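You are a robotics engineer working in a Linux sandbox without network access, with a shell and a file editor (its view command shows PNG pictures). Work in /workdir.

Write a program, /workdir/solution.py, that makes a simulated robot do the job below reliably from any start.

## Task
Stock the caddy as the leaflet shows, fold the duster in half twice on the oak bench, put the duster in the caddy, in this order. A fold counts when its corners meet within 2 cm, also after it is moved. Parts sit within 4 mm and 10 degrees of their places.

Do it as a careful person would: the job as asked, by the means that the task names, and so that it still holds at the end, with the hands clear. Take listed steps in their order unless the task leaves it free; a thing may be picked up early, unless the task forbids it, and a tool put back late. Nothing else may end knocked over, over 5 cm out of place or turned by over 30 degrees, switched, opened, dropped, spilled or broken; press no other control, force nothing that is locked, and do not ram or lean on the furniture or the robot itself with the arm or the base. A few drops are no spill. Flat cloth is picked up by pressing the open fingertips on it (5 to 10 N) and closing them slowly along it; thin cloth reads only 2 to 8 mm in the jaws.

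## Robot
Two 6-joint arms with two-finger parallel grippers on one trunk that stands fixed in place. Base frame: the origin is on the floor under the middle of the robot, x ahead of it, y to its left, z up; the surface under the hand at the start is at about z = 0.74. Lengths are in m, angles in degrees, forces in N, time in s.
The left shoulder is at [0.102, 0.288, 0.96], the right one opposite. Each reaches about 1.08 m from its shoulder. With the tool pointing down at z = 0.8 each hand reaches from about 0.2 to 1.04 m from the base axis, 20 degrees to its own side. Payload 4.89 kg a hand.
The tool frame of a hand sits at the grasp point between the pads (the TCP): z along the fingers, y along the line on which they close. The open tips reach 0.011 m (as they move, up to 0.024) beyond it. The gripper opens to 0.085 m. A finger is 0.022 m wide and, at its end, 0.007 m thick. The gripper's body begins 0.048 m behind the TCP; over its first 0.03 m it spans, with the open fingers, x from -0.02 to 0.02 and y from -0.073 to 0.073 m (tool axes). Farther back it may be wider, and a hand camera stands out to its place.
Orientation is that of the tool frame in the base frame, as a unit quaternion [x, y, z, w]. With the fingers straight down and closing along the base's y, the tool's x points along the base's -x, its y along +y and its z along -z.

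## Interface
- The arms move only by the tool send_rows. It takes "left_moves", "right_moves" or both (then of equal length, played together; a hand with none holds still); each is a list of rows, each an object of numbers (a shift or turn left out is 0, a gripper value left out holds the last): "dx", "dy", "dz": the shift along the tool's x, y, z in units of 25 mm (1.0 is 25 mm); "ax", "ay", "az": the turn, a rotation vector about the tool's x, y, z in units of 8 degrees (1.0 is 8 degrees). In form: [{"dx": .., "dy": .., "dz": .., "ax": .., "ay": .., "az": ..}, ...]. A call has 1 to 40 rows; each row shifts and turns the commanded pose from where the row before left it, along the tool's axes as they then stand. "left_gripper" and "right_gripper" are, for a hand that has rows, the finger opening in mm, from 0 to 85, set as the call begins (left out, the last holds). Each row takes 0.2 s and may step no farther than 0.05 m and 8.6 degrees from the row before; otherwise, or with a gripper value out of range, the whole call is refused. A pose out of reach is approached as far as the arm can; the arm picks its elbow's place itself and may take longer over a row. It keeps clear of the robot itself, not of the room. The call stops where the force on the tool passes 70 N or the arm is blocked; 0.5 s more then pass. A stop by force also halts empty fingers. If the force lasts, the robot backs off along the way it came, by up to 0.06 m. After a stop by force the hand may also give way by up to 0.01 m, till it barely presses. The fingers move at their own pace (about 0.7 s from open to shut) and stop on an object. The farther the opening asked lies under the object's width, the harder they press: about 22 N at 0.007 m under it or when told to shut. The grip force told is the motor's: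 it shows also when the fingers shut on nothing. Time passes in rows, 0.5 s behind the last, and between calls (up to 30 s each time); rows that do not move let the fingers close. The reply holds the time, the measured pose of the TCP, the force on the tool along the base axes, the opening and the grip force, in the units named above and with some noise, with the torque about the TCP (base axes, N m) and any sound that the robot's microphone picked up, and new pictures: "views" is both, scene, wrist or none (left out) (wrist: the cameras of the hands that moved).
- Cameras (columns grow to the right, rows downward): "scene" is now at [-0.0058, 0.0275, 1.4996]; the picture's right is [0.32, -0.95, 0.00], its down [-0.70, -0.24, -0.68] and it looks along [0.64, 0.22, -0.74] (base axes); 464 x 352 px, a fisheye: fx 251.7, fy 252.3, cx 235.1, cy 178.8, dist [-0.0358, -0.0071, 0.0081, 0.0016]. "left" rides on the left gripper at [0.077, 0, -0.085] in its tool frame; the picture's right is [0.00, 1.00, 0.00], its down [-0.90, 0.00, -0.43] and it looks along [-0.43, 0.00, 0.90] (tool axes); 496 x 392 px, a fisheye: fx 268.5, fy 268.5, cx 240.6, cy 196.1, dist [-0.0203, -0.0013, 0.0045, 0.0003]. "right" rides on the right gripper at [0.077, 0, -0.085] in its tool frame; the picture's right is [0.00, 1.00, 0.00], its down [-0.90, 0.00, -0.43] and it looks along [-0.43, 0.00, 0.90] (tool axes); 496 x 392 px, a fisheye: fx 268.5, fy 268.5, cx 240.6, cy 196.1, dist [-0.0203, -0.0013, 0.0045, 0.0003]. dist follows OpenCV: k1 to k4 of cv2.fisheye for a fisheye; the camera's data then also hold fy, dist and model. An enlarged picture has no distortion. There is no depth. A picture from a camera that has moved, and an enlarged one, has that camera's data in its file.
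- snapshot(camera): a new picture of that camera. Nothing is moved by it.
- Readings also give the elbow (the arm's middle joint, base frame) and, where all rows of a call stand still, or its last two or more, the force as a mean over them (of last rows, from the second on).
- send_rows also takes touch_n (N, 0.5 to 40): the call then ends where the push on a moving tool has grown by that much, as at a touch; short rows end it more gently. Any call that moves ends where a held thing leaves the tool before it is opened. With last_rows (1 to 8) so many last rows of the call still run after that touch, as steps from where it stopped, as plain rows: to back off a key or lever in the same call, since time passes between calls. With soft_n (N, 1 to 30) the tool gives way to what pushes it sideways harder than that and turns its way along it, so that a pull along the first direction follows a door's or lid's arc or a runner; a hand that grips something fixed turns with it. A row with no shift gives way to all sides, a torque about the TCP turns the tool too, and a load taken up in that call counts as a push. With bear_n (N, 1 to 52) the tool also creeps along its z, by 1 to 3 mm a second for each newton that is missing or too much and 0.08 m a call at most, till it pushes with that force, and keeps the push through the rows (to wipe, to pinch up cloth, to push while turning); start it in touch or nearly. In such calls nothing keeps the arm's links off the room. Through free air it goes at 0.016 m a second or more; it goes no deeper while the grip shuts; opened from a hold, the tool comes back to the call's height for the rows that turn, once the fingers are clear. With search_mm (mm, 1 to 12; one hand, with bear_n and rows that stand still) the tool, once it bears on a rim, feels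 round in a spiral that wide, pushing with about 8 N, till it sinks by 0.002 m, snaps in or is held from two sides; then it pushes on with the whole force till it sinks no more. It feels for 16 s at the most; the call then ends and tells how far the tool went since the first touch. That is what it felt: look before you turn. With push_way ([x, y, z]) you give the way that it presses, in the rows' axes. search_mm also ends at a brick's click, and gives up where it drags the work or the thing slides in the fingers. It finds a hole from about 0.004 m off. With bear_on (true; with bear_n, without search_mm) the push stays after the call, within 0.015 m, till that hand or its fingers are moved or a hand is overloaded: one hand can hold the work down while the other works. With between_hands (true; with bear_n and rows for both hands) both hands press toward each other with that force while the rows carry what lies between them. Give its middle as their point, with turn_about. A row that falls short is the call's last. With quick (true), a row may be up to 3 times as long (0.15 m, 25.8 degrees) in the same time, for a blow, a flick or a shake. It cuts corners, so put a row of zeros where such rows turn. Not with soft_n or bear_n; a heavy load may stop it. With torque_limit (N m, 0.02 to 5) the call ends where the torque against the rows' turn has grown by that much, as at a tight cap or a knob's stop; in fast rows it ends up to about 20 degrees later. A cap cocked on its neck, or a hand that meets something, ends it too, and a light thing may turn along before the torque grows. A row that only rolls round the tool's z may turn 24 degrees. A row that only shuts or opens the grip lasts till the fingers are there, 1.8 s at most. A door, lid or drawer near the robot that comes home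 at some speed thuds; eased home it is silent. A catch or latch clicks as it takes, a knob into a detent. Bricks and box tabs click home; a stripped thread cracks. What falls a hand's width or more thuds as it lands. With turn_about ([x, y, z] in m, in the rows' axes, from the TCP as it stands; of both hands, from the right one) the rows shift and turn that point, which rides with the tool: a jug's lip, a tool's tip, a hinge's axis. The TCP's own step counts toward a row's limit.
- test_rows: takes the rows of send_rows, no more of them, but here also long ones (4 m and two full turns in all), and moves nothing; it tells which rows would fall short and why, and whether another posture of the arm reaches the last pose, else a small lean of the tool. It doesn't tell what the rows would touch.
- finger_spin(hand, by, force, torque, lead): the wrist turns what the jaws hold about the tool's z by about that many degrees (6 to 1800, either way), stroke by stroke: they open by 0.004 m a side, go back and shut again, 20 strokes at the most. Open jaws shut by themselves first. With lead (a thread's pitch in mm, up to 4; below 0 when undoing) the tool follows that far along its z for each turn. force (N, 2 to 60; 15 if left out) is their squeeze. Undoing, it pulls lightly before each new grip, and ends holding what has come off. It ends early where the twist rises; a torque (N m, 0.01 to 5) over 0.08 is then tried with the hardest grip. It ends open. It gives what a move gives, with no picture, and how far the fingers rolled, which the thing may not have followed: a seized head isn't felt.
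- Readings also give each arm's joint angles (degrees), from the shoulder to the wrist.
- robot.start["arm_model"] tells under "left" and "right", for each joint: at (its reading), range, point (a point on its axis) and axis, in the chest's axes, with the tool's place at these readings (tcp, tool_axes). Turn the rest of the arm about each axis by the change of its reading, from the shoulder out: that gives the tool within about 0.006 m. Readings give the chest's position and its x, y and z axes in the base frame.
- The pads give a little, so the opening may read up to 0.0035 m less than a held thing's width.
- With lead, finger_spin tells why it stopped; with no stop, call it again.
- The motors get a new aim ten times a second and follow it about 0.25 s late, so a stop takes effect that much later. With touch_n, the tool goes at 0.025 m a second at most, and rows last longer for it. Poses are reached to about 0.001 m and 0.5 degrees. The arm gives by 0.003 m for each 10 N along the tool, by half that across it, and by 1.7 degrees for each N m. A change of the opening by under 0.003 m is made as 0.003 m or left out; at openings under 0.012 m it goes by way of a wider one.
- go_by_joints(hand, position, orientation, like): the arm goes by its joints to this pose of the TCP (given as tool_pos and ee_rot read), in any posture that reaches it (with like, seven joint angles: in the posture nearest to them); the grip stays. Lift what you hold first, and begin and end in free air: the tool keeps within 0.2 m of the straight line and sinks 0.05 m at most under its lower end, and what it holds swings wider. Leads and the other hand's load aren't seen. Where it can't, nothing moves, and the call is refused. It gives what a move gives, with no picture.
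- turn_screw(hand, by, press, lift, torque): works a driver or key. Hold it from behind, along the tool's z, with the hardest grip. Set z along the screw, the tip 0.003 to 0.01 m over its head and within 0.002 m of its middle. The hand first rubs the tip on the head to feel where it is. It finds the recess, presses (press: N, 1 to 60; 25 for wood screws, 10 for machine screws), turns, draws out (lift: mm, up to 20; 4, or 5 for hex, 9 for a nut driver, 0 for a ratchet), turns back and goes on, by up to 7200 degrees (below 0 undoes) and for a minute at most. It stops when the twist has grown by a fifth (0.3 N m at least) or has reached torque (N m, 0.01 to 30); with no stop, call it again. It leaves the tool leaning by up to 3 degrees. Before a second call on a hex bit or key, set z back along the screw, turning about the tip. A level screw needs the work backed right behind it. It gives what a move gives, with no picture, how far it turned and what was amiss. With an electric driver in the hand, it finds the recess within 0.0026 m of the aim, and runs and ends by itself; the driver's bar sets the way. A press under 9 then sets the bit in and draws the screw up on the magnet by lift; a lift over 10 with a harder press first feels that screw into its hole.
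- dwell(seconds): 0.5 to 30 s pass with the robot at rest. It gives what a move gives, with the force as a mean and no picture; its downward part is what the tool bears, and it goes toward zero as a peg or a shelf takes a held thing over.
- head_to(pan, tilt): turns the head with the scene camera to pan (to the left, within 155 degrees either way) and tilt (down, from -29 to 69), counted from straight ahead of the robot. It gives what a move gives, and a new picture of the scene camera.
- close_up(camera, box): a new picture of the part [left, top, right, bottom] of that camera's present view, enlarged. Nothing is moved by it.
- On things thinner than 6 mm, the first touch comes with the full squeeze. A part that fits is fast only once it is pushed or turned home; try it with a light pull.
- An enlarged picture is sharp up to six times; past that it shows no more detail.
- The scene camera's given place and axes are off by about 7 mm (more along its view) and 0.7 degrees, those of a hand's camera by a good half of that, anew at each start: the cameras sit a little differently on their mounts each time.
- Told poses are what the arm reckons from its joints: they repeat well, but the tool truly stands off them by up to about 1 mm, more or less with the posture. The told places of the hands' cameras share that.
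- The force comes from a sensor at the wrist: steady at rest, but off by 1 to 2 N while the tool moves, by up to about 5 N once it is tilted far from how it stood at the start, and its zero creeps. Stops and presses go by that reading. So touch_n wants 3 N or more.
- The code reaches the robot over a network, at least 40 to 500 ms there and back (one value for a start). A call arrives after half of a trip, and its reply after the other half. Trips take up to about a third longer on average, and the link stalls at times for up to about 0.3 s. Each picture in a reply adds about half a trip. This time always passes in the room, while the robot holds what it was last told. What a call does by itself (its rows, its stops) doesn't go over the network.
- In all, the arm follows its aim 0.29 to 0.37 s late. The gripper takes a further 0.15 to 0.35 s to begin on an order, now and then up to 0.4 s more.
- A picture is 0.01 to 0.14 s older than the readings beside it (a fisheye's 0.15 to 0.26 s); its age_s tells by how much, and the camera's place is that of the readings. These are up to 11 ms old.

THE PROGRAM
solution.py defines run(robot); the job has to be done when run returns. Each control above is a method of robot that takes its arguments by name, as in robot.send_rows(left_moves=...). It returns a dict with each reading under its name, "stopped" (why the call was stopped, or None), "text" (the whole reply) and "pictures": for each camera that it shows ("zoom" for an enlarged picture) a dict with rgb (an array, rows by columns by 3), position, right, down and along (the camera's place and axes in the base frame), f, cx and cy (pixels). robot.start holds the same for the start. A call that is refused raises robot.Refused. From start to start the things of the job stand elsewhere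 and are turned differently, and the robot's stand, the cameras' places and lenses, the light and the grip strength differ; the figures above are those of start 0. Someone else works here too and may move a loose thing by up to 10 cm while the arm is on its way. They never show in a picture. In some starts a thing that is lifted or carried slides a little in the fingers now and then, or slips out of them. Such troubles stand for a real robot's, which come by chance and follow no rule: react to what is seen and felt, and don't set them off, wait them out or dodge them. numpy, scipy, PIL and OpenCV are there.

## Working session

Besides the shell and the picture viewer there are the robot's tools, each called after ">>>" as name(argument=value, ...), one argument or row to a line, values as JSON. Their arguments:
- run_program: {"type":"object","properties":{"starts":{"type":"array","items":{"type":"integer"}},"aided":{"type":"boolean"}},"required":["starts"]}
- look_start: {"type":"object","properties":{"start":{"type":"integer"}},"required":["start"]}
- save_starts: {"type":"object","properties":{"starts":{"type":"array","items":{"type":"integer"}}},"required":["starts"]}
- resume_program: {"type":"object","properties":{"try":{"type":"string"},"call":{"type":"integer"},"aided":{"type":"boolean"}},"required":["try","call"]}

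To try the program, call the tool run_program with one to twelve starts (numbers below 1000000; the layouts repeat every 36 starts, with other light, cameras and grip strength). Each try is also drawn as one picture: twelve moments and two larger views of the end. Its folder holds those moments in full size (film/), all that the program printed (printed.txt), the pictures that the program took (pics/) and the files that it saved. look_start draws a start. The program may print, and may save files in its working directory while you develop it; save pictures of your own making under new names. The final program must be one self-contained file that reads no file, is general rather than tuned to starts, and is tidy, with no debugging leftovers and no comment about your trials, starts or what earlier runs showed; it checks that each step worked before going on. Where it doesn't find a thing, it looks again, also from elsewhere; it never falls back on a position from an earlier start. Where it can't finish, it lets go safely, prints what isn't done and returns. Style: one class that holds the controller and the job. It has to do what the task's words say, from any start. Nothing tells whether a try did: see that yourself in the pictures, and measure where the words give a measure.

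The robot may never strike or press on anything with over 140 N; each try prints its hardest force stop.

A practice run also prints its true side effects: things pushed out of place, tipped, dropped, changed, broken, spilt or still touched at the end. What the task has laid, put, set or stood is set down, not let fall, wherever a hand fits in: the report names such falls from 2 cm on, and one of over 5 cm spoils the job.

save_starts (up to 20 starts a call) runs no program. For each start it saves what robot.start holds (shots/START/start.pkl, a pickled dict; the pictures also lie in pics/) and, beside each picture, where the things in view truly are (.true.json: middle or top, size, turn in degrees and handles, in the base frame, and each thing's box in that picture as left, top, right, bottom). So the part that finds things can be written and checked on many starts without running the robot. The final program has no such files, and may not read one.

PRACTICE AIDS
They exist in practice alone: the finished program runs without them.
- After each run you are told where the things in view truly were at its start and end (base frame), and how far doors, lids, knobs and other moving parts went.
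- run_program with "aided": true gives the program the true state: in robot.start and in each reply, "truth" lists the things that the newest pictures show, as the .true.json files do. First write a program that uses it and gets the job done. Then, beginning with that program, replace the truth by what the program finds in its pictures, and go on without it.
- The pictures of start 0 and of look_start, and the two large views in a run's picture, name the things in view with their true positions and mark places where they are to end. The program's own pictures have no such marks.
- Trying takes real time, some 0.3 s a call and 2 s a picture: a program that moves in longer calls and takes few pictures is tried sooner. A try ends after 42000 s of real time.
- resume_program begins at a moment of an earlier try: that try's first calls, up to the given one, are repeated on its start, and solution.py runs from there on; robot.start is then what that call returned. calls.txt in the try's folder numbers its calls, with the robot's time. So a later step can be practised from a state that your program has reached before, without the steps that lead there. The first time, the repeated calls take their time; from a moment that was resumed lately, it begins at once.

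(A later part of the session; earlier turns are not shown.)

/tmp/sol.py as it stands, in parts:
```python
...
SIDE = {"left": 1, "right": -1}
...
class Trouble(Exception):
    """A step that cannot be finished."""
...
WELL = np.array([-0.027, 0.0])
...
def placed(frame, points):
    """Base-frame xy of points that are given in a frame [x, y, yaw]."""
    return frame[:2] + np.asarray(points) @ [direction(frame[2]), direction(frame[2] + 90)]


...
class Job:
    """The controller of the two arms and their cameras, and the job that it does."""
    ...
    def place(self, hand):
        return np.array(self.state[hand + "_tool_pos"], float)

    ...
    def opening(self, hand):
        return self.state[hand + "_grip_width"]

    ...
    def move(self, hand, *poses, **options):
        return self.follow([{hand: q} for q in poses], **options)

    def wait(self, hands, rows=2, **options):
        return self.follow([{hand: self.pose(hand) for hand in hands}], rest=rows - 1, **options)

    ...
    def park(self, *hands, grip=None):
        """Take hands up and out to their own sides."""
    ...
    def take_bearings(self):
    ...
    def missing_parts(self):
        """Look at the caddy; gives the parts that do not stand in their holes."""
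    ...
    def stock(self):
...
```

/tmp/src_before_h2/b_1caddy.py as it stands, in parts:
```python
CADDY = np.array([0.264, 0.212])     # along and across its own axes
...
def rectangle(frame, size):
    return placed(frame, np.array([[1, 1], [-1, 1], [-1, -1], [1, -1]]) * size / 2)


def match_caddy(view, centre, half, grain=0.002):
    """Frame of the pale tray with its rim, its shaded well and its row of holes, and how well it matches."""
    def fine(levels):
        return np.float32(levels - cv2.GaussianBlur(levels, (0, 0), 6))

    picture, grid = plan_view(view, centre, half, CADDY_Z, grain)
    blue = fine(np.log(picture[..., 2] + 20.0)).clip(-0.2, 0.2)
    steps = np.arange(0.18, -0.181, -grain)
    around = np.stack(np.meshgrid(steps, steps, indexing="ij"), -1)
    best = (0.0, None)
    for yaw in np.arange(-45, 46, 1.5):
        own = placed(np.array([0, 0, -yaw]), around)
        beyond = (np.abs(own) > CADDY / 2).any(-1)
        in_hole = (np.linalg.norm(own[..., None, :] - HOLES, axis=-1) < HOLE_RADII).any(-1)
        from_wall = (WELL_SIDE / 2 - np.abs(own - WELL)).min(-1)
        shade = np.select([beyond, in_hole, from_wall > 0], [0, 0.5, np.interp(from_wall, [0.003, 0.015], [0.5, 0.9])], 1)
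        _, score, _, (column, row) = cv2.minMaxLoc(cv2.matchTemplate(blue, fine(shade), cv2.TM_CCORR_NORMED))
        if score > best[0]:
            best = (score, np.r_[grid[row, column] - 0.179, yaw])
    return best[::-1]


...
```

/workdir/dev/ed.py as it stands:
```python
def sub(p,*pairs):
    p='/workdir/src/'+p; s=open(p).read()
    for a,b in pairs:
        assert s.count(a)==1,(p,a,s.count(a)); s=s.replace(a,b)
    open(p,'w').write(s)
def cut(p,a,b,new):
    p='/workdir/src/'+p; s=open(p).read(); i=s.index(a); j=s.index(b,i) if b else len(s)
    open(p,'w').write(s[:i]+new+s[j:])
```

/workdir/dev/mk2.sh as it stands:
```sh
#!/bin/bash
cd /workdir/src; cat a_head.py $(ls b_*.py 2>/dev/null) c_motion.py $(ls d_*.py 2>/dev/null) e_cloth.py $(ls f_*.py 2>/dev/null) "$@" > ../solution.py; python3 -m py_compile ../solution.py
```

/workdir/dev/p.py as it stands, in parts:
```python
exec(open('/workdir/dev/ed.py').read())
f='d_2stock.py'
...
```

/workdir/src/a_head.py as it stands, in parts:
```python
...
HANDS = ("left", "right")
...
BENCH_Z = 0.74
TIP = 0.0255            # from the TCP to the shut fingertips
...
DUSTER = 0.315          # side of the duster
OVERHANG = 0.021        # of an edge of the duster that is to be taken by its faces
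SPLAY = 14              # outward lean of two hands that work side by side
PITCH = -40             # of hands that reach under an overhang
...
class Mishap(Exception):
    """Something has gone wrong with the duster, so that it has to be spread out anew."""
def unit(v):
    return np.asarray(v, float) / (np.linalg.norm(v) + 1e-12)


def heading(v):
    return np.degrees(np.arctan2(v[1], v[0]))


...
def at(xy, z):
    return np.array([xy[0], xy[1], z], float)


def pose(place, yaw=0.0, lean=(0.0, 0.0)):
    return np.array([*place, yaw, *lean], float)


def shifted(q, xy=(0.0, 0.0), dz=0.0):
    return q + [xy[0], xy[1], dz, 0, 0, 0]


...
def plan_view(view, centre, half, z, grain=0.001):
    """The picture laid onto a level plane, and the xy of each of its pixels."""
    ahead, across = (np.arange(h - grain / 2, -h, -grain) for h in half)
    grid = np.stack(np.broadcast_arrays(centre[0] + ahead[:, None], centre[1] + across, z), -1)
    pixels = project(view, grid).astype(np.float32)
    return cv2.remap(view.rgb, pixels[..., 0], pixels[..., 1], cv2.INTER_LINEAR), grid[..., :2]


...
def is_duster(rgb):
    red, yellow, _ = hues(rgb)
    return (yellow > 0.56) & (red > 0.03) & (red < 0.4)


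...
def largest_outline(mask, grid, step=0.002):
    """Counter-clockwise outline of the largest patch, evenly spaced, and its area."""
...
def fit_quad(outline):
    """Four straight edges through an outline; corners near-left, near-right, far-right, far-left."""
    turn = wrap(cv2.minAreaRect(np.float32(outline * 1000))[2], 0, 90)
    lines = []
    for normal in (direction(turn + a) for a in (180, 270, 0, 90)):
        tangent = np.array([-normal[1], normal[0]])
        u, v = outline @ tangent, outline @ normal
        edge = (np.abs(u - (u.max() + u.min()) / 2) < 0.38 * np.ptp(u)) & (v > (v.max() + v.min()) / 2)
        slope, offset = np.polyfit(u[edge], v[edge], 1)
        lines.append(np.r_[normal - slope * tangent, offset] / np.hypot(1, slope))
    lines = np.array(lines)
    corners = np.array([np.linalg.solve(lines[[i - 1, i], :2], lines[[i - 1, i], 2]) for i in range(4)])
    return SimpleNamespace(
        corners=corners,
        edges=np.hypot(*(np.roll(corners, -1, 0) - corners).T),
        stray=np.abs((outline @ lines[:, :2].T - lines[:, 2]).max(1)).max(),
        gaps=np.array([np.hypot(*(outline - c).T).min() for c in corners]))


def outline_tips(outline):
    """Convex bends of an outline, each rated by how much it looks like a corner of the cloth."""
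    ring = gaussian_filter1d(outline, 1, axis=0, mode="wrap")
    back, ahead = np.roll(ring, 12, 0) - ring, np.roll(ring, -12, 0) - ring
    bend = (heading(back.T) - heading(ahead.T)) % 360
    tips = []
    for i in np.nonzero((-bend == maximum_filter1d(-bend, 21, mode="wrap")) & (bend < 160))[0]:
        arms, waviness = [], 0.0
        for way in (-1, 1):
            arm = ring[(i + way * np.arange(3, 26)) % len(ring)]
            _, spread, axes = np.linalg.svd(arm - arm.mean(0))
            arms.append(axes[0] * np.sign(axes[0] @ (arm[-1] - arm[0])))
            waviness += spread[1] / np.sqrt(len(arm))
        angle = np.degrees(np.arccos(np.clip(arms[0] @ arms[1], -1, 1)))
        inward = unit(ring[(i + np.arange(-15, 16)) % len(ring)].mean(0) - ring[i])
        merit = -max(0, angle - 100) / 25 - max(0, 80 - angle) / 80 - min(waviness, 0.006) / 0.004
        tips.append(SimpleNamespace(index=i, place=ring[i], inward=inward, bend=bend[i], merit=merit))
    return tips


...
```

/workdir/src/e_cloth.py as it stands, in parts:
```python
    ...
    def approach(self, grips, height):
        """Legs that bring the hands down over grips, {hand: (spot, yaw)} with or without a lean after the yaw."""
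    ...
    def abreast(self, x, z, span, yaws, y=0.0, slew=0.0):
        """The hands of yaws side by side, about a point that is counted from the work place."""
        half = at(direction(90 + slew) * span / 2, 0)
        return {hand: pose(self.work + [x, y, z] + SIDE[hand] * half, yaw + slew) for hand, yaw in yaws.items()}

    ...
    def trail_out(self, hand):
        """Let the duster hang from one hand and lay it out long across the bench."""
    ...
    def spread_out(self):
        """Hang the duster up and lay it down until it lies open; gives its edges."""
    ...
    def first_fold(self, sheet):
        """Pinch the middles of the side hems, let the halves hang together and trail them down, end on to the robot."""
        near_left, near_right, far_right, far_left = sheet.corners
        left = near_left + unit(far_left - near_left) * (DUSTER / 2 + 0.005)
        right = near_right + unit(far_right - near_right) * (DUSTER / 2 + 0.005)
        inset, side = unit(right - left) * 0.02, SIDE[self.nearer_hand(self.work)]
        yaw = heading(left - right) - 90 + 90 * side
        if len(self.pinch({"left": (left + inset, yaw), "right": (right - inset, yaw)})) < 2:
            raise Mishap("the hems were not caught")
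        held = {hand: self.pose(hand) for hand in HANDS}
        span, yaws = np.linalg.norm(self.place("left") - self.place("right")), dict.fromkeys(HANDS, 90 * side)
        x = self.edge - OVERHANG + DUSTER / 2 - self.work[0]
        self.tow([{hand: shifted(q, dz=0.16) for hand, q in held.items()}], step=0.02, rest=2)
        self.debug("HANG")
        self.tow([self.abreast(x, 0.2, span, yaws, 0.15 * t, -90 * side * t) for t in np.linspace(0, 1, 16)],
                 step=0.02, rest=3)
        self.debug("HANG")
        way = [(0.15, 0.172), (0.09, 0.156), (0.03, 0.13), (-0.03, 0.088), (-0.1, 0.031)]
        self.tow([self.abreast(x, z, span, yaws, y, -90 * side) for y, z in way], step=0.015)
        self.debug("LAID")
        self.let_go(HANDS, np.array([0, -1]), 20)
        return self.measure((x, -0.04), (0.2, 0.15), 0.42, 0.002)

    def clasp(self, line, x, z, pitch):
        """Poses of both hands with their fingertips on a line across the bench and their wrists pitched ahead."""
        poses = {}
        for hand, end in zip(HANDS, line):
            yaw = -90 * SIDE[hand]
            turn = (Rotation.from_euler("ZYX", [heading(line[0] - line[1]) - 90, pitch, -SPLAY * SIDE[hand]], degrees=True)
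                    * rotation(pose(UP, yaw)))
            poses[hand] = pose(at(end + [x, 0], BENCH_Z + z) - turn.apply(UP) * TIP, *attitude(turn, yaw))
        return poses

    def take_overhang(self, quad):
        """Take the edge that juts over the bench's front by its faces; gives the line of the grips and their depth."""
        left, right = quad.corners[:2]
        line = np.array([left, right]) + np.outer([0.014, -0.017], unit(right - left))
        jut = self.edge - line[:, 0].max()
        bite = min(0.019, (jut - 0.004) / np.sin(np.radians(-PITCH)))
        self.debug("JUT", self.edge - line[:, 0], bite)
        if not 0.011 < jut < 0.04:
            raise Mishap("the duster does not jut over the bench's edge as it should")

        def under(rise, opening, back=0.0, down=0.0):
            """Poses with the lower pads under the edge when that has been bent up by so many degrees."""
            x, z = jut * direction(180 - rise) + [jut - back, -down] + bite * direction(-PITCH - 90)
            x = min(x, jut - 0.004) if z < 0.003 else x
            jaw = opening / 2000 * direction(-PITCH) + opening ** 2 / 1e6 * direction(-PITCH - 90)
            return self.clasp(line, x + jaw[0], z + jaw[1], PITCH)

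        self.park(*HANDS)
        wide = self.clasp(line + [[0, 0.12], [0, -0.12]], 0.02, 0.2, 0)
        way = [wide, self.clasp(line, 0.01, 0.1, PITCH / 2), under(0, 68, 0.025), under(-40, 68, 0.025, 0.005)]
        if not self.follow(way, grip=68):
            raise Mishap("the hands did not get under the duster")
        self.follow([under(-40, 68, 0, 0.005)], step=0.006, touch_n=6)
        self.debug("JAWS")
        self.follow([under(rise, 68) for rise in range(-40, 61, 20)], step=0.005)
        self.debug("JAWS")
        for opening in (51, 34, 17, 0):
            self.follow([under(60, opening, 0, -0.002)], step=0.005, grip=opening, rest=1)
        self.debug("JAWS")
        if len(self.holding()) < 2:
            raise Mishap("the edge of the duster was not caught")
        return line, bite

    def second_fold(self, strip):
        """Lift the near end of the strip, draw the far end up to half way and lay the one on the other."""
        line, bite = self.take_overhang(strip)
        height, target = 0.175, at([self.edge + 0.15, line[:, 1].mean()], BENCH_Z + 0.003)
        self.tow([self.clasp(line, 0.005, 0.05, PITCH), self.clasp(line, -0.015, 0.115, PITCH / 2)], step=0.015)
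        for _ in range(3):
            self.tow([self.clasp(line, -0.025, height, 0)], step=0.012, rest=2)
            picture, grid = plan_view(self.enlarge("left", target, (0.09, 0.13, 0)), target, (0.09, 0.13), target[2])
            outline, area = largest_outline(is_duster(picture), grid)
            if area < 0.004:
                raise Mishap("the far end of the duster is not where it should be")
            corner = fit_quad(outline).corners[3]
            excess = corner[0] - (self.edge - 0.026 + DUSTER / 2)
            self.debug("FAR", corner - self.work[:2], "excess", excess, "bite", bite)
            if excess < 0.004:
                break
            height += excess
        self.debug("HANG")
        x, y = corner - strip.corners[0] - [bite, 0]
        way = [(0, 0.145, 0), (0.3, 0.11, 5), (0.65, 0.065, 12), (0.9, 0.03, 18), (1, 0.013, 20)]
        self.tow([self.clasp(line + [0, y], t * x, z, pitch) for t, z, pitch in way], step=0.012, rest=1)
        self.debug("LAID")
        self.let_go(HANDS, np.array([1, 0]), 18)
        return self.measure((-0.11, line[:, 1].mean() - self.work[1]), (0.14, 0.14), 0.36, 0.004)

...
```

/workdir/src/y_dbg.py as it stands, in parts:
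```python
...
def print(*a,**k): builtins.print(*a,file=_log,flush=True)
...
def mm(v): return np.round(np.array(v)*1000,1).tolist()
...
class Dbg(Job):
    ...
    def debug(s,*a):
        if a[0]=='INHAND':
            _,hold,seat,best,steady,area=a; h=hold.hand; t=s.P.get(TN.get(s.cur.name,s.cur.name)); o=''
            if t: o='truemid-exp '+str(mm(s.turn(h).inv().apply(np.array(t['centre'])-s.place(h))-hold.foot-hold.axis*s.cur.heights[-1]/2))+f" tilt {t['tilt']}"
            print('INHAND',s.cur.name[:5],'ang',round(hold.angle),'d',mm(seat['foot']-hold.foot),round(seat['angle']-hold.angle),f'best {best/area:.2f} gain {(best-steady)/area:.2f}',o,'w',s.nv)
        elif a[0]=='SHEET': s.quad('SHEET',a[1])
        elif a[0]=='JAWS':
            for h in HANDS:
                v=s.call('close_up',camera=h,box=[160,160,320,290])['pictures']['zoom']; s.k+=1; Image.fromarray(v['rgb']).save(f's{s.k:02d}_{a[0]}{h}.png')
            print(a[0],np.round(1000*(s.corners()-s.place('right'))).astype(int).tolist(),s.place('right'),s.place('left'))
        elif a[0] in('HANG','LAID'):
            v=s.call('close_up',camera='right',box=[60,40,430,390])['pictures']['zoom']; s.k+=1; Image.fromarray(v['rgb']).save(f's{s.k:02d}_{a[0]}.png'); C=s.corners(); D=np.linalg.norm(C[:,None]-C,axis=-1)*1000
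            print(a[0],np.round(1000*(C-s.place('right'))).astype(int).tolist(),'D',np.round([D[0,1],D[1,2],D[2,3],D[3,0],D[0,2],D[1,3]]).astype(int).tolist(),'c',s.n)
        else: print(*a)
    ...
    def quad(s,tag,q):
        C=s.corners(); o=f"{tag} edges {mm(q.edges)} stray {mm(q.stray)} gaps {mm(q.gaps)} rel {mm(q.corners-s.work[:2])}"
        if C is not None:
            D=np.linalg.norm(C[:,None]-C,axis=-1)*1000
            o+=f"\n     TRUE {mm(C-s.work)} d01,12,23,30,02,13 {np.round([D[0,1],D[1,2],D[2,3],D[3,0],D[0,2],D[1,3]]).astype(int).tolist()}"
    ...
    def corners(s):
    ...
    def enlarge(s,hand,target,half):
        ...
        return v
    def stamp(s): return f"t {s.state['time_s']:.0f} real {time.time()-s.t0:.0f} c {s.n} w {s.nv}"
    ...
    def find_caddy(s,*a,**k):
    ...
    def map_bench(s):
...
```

```bash
cd /workdir
cat > /tmp/e.py <<'E'
exec(open('/workdir/dev/ed.py').read())
sub('a_head.py',("SPLAY = 14  ","SPLAY = 6   "),
 ("        corners=corners,\n","        outline=outline,\n        corners=corners,\n"),
 ("def outline_tips(",'''def corner_of(outline, signs):
    """The corner of a squarely lying outline that points along signs of x and y, from the edges beside it."""
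    points = outline * signs
    beside = np.abs(points[points.sum(1).argmax()] - points - 0.015) < 0.01
    return np.array([points[beside[:, 1], 0].max(), points[beside[:, 0], 1].max()]) * signs


def outline_tips('''))
cut('e_cloth.py','        inset, side = unit(right','    def clasp','''        inset, yaw = unit(right - left) * 0.02, heading(left - right)
        if len(self.pinch({"left": (left + inset, yaw), "right": (right - inset, yaw)})) < 2:
            raise Mishap("the hems were not caught")
        held = {hand: self.pose(hand) for hand in HANDS}
        span, yaws = np.linalg.norm(self.place("left") - self.place("right")), dict.fromkeys(HANDS, 90)
        x, y = self.edge - OVERHANG + DUSTER / 2 - self.work[0], np.clip(-self.work[1], -0.105, 0.03)
        self.tow([{hand: shifted(q, dz=0.16) for hand, q in held.items()}], step=0.02, rest=2)
        self.debug("HANG")
        self.tow([self.abreast(x, 0.2, span, yaws, (y + 0.188) * t, -90 * t) for t in np.linspace(0, 1, 16)],
                 step=0.02, rest=3)
        way = [(0.188, 0.172), (0.128, 0.156), (0.068, 0.13), (0.008, 0.088), (-0.062, 0.031)]
        self.tow([self.abreast(x, z, span, yaws, y + aside, -90) for aside, z in way], step=0.015)
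        self.debug("LAID")
        self.let_go(HANDS, np.array([0, -1]), 20)
        return self.measure((x, y), (0.2, 0.13), 0.42, 0.002)

''')
sub('e_cloth.py',("""        left, right = quad.corners[:2]
        line = np.array([left, right]) + np.outer([0.014, -0.017], unit(right - left))
""","""        line = np.array([corner_of(quad.outline, [-1, 1]) - [0, 0.014], corner_of(quad.outline, [-1, -1]) + [0, 0.017]])
"""),("""        if not self.follow(way, grip=68):
            raise Mishap("the hands did not get under the duster")
        self.follow([under(-40, 68, 0, 0.005)], step=0.006, touch_n=6)
""","""        if not (self.follow(way, grip=68) and self.follow([under(-40, 68, 0, 0.005)], step=0.006, touch_n=6)):
            raise Mishap("the hands did not get under the duster")
"""))
cut('e_cloth.py','    def second_fold','','''    def far_corner(self):
        """The far left corner of the strip, seen by the left hand while it holds the near end."""
        target = at([self.edge + 0.15, self.place("left")[1] - 0.01], BENCH_Z + 0.003)
        picture, grid = plan_view(self.enlarge("left", target, (0.07, 0.06, 0)), target, (0.07, 0.06), target[2])
        outline, area = largest_outline(is_duster(picture), grid)
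        if area < 0.0012:
            raise Mishap("the far end of the duster is not where it should be")
        self.debug("FAR", corner_of(outline, [1, 1]) - self.work[:2])
        return corner_of(outline, [1, 1])

    def second_fold(self, strip):
        """Lift the near end of the strip, draw the far end up to half way and lay the one on the other."""
        line, bite = self.take_overhang(strip)
        self.tow([self.clasp(line, 0.01, 0.05, PITCH), self.clasp(line, -0.01, 0.115, PITCH / 2)], step=0.015)
        height = 0.175
        for _ in range(3):
            self.tow([self.clasp(line, -0.025, height, 0)], step=0.012, rest=2)
            far = self.far_corner()
            excess = far[0] - (self.edge - 0.025 + DUSTER / 2)
            if excess < 0.003:
                break
            height += excess
        self.debug("HANG")
        held = corner_of(strip.outline, [-1, 1]) + [bite + 0.002, 0]
        x, y = far - held
        way = [(0, 0.15, 0), (0.3, 0.115, 5), (0.6, 0.075, 12)]
        self.tow([self.clasp(line + [0, y], t * x, z, pitch) for t, z, pitch in way], step=0.012, rest=2)
        x, y = self.far_corner() - held
        self.tow([self.clasp(line + [0, y], t * x, z, pitch) for t, z, pitch in ((0.9, 0.03, 18), (1, 0.012, 20))],
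                 step=0.012, rest=1)
        self.debug("LAID")
        self.let_go(HANDS, np.array([1, 0]), 18)
        return self.measure((-0.11, line[:, 1].mean() - self.work[1]), (0.14, 0.13), 0.36, 0.004)

    def stow(self, packet):
        """Hang the packet by its crease and draw it over the caddy's near wall into the well."""
        line, bite = self.take_overhang(packet)
        way = [(0.02, 0.05, PITCH), (0.04, 0.12, PITCH / 2), (0.05, 0.18, 0)]
        self.tow([self.clasp(line, *stop) for stop in way], step=0.015, rest=2)
        half = (line[0] - line[1])[1] / 2
        rim = placed(self.caddy, [[0, half], [0, -half]])
        way = [(-0.175, 0.17, 0), (-0.16, 0.15, 0), (-0.1, 0.105, 0), (-0.04, 0.06, -4), (0.015, 0.022, -8)]
        self.tow([self.clasp(rim, *way[0])], step=0.025, rest=2)
        self.debug("HANG")
        self.tow([self.clasp(rim, *stop) for stop in way[1:]], step=0.012, rest=1)
        self.debug("LAID")
        self.let_go(HANDS, np.array([0, 0]), 20)
        return self.measure(placed(self.caddy, WELL) - self.work[:2], (0.097, 0.11), 0.36, 0.01)
''')
sub('y_dbg.py',("        elif a[0]=='SHEET'","        elif a[0]=='FAR':\n            C=s.corners(); print('FAR',mm(a[1]),None if C is None else mm((C-s.work)[np.argsort(C[:,2])[:2]]))\n        elif a[0]=='SHEET'"))
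E
python /tmp/e.py
cat > src/z6.py <<'E'
def box(x0,x1,y0,y1):
    c=np.array([[x0,y1],[x0,y0],[x1,y0],[x1,y1]]); return fit_quad(np.vstack([np.linspace(c[i-1],c[i],100) for i in range(4)]))
class Air(Dbg):
    up=0.07
    def holding(s,hands=HANDS): return list(hands)
    def debug(s,*a): pass
    def pinch(s,grips,*a,**k): s.follow(s.approach(grips,BENCH_Z+TIP+0.01),grip=0); return list(grips)
    def let_go(s,hands,away,o=0): s.follow([{h:shifted(s.pose(h),away*0.015,0.1) for h in hands}]); print('letgo',s.n)
    def measure(s,*w): s.park('left'); s.y=w[0][1]+s.work[1]; return box(s.edge-0.021,s.edge+0.29,s.y-0.079,s.y+0.079)
    def far_corner(s): return np.array([s.edge+0.132,s.y+0.079])
    def tow(s,legs,**k): s.follow(legs,**k)
    def rows(s,legs,*a):
        return Job.rows(s,legs,*a)
    def follow(s,legs,**k):
        legs=[{h:np.r_[q[:2],max(q[2],0.83) if q[0]>s.edge+0.05 else q[2],q[3:]] for h,q in l.items()} for l in legs]
        t=s.state['time_s']; k.pop('touch_n',0); ok=Dbg.follow(s,legs,**k)
        bad=[l[:160] for l in s.state['text'].split('\n') if 'out of reach' in l or 'other arm' in l]
        if bad: print('c',s.n,traceback.extract_stack()[-3].name,traceback.extract_stack()[-2].name,bad)
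        s.j=max(getattr(s,'j',0),s.state['left_joint angles'][3],s.state['right_joint angles'][3])
        return True
def run(robot):
    s=Air(robot); s.cap=900
    try:
        c=[t for t in robot.start['truth'] if t['name']=='caddy' and 'centre' in t][0]['centre']
        s.caddy=np.array([c[0],c[1],0]); s.edge=c[0]-0.189; s.work=np.array([s.edge+0.168,c[1]+0.336,0.74]); print('work',s.work)
        s.park('left','right',grip=0); w=s.work
        q=s.first_fold(box(w[0]-0.15,w[0]+0.16,w[1]-0.157,w[1]+0.157)); print('F1',s.j)
        q=s.second_fold(q); print('F2',s.j); s.stow(q); print('DONE',s.j,s.stamp())
    except Exception: print(traceback.format_exc())
E
bash dev/mk2.sh y_dbg.py z6.py
```

```text
(no output)
```

>>> run_program(
  starts=[4,8,13,34],
  aided=true,
)

```text
start 4: the program ran to its end; ended at 111 s after 35 calls; force stops 0; side effects: none; picture: runs/044_start4/film.png
truly, at the start (base frame, m): stubby brush middle [0.639, 0.45, 0.786], turned -144.0 degrees; air puffer middle [0.513, 0.48, 0.795], turned -8.0 degrees; cleaner bottle middle [0.668, 0.387, 0.785], turned 97.0 degrees; swab tube middle [0.597, 0.461, 0.783], turned 119.0 degrees; duster middle [0.718, 0.129, 0.762], its own corners [[0.663, 0.102, 0.741], [0.637, 0.184, 0.741], [0.799, 0.139, 0.741], [0.748, 0.027, 0.741]], 22% lying open; oak bench top [0.778, 0.13, 0.74], turned -90.0 degrees; caddy top [0.621, -0.175, 0.746], turned -90.0 degrees; cleaning job board middle [0.623, 0.431, 0.744], turned -103.0 degrees; caddy middle [0.648, -0.175, 0.755], turned -90.0 degrees
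truly, at the end (base frame, m): stubby brush middle [0.639, 0.45, 0.786], turned -144.0 degrees; air puffer middle [0.513, 0.48, 0.795], turned -8.0 degrees; cleaner bottle middle [0.668, 0.387, 0.785], turned 97.0 degrees; swab tube middle [0.597, 0.461, 0.783], turned 119.0 degrees; duster middle [0.718, 0.129, 0.762], its own corners [[0.663, 0.102, 0.741], [0.637, 0.184, 0.741], [0.799, 0.139, 0.741], [0.748, 0.027, 0.741]], 22% lying open; caddy top [0.621, -0.175, 0.746], turned -90.0 degrees; caddy middle [0.648, -0.175, 0.755], turned -90.0 degrees; cleaning job board middle [0.623, 0.431, 0.744], turned -103.0 degrees

start 8: the program ran to its end; ended at 112 s after 35 calls; force stops 0; side effects: none; picture: runs/044_start8/film.png
truly, at the start (base frame, m): stubby brush middle [0.528, 0.537, 0.786], turned 50.0 degrees; air puffer middle [0.572, 0.336, 0.761], turned 5.0 degrees; cleaner bottle middle [0.675, 0.351, 0.754], turned 4.0 degrees; swab tube middle [0.49, 0.469, 0.783], turned 165.0 degrees; duster middle [0.618, 0.153, 0.762], its own corners [[0.561, 0.091, 0.752], [0.531, 0.193, 0.741], [0.643, 0.113, 0.79], [0.689, 0.073, 0.741]], 19% lying open; oak bench top [0.678, 0.13, 0.74], turned -90.0 degrees; caddy top [0.521, -0.175, 0.746], turned -90.0 degrees; cleaning job board middle [0.548, 0.465, 0.744], turned -90.0 degrees; caddy middle [0.548, -0.175, 0.755], turned -90.0 degrees; leaflet middle [0.802, 0.177, 0.873], turned -93.0 degrees
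truly, at the end (base frame, m): stubby brush middle [0.528, 0.537, 0.786], turned 50.0 degrees; air puffer middle [0.572, 0.336, 0.761], turned 5.0 degrees; cleaner bottle middle [0.675, 0.351, 0.754], turned 4.0 degrees; swab tube middle [0.49, 0.469, 0.783], turned 165.0 degrees; duster middle [0.618, 0.153, 0.762], its own corners [[0.561, 0.091, 0.752], [0.531, 0.193, 0.741], [0.643, 0.113, 0.79], [0.689, 0.073, 0.741]], 19% lying open; caddy top [0.521, -0.175, 0.746], turned -90.0 degrees; caddy middle [0.548, -0.175, 0.755], turned -90.0 degrees; cleaning job board middle [0.548, 0.465, 0.744], turned -90.0 degrees

start 13: the program ran to its end; ended at 107 s after 35 calls; force stops 0; side effects: none; picture: runs/044_start13/film.png
truly, at the start (base frame, m): stubby brush middle [0.537, 0.244, 0.786], turned -151.0 degrees; air puffer middle [0.497, 0.119, 0.761], turned -23.0 degrees; cleaner bottle middle [0.43, 0.313, 0.785], turned 53.0 degrees; swab tube middle [0.387, 0.247, 0.749], turned -93.0 degrees; duster middle [0.571, -0.045, 0.763], its own corners [[0.525, -0.095, 0.741], [0.488, -0.007, 0.741], [0.573, -0.06, 0.797], [0.589, -0.136, 0.741]], 19% lying open; oak bench top [0.678, -0.07, 0.74], turned -90.0 degrees; caddy top [0.521, -0.375, 0.746], turned -90.0 degrees; caddy middle [0.548, -0.375, 0.755], turned -90.0 degrees; cleaning job board middle [0.548, 0.265, 0.744], turned -90.0 degrees; leaflet middle [0.837, 0.036, 0.873], turned -95.0 degrees
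truly, at the end (base frame, m): stubby brush middle [0.537, 0.244, 0.786], turned -151.0 degrees; air puffer middle [0.497, 0.119, 0.761], turned -23.0 degrees; cleaner bottle middle [0.43, 0.313, 0.785], turned 53.0 degrees; swab tube middle [0.387, 0.247, 0.749], turned -93.0 degrees; duster middle [0.571, -0.045, 0.763], its own corners [[0.525, -0.095, 0.741], [0.488, -0.007, 0.741], [0.573, -0.06, 0.797], [0.589, -0.136, 0.741]], 19% lying open; oak bench top [0.678, -0.07, 0.74], turned -90.0 degrees; caddy top [0.521, -0.375, 0.746], turned -90.0 degrees; caddy middle [0.548, -0.375, 0.755], turned -90.0 degrees; cleaning job board middle [0.548, 0.265, 0.744], turned -90.0 degrees

start 34: the program ran to its end; ended at 112 s after 35 calls; force stops 0; side effects: none; picture: runs/044_start34/film.png
truly, at the start (base frame, m): stubby brush middle [0.665, 0.318, 0.786], turned 171.0 degrees; air puffer middle [0.471, 0.326, 0.761], turned -81.0 degrees; cleaner bottle middle [0.748, 0.296, 0.785], turned -105.0 degrees; swab tube middle [0.616, 0.304, 0.783], turned -176.0 degrees; duster middle [0.676, -0.06, 0.76], its own corners [[0.623, -0.116, 0.741], [0.58, -0.017, 0.741], [0.688, -0.099, 0.795], [0.734, -0.141, 0.741]], 20% lying open; oak bench top [0.778, -0.07, 0.74], turned -90.0 degrees; caddy top [0.621, -0.375, 0.746], turned -90.0 degrees; cleaning job board middle [0.648, 0.265, 0.744], turned -90.0 degrees; caddy middle [0.648, -0.375, 0.755], turned -90.0 degrees; leaflet middle [0.968, -0.076, 0.873], turned -93.0 degrees
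truly, at the end (base frame, m): stubby brush middle [0.665, 0.318, 0.786], turned 171.0 degrees; air puffer middle [0.471, 0.326, 0.761], turned -81.0 degrees; cleaner bottle middle [0.748, 0.296, 0.785], turned -105.0 degrees; swab tube middle [0.616, 0.304, 0.783], turned -176.0 degrees; duster middle [0.676, -0.06, 0.76], its own corners [[0.623, -0.116, 0.741], [0.58, -0.017, 0.741], [0.688, -0.099, 0.795], [0.734, -0.141, 0.741]], 20% lying open; oak bench top [0.778, -0.07, 0.74], turned -90.0 degrees; caddy top [0.621, -0.375, 0.746], turned -90.0 degrees; caddy middle [0.648, -0.375, 0.755], turned -90.0 degrees
```

```bash
cd /workdir && for r in runs/044_*; do echo $r; grep -v "   truth" $r/log.txt | cut -c1-330; done
```

```text
runs/044_start13
work [ 0.527 -0.039  0.74 ]
letgo 7
F1 130.9
letgo 21
F2 145.1
letgo 34
DONE 145.1 t 107 real 88 c 35 w 0
runs/044_start34
work [ 0.627 -0.039  0.74 ]
letgo 7
F1 122.3
letgo 21
F2 137.0
letgo 34
DONE 137.0 t 112 real 85 c 35 w 0
runs/044_start4
work [0.627 0.161 0.74 ]
letgo 7
F1 122.1
letgo 21
F2 142.9
letgo 34
DONE 143.3 t 111 real 92 c 35 w 0
runs/044_start8
work [0.527 0.161 0.74 ]
letgo 7
F1 122.8
letgo 21
F2 151.7
letgo 34
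DONE 152.2 t 111 real 84 c 35 w 0
```

```bash
cd /workdir && cat > /tmp/e.py <<'E'
exec(open('/workdir/dev/ed.py').read())
sub('e_cloth.py',("        x, y = self.edge - OVERHANG + DUSTER / 2 - self.work[0], np.clip(-self.work[1], -0.105, 0.03)\n",
"""        x = self.edge - OVERHANG + DUSTER / 2 - self.work[0]
        y = max(min(-self.work[1], 0.03), rectangle(self.caddy, CADDY)[:, 1].max() + 0.125 - self.work[1])
"""))
sub('b_1caddy.py',("    blue = fine(np.log(picture[..., 2] + 20.0)).clip(-0.2, 0.2)\n",
"    blue = fine(np.log(np.where(is_duster(picture), picture[..., 0] * 0.9, picture[..., 2]) + 20.0)).clip(-0.2, 0.2)\n"))
E
python /tmp/e.py
cat > src/f_job.py <<'E'

    # ---------------------------------------------------------------- the job

    def lay_down_duster(self):
        """Put the duster back on the bench from wherever the hands have it, and clear the hands."""
        self.wait(HANDS, 3)
        keeper = next(iter(self.holding()), None)
        for hand in HANDS:
            if hand != keeper:
                self.wait([hand], 3, grip=max(30, self.opening(hand) * 1000 - 1))
                self.move(hand, shifted(self.pose(hand), (-0.015, 0.03 * SIDE[hand]), 0.04), step=0.02)
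                self.park(hand)
        if keeper:
            self.trail_out(keeper)

    def fold_and_stow(self):
        for _ in range(4):
            try:
                return self.stow(self.second_fold(self.first_fold(self.spread_out())))
            except Mishap as mishap:
                print(f"Folding anew: {mishap}.")
                self.lay_down_duster()
        raise Trouble("the duster could not be folded and put away")
E
cat > src/z4.py <<'E'

def run(robot):
    s=Dbg(robot); s.cap=1000
    try:
        s.take_bearings()
        try: s.stock(); print('STOCKED',s.stamp())
        except Trouble as e: print('TROUBLE',e)
        s.cap=s.state['time_s']+600
        s.find_caddy(); s.map_bench(); s.fold_and_stow(); print('DONE',s.stamp()); print('missing',[p.name for p in s.missing_parts()]); s.park(*HANDS)
    except (Trouble,KeyError) as e: print('TROUBLE',e)
    except Exception: print(traceback.format_exc())
E
bash dev/mk2.sh y_dbg.py z4.py
```

```text
(no output)
```

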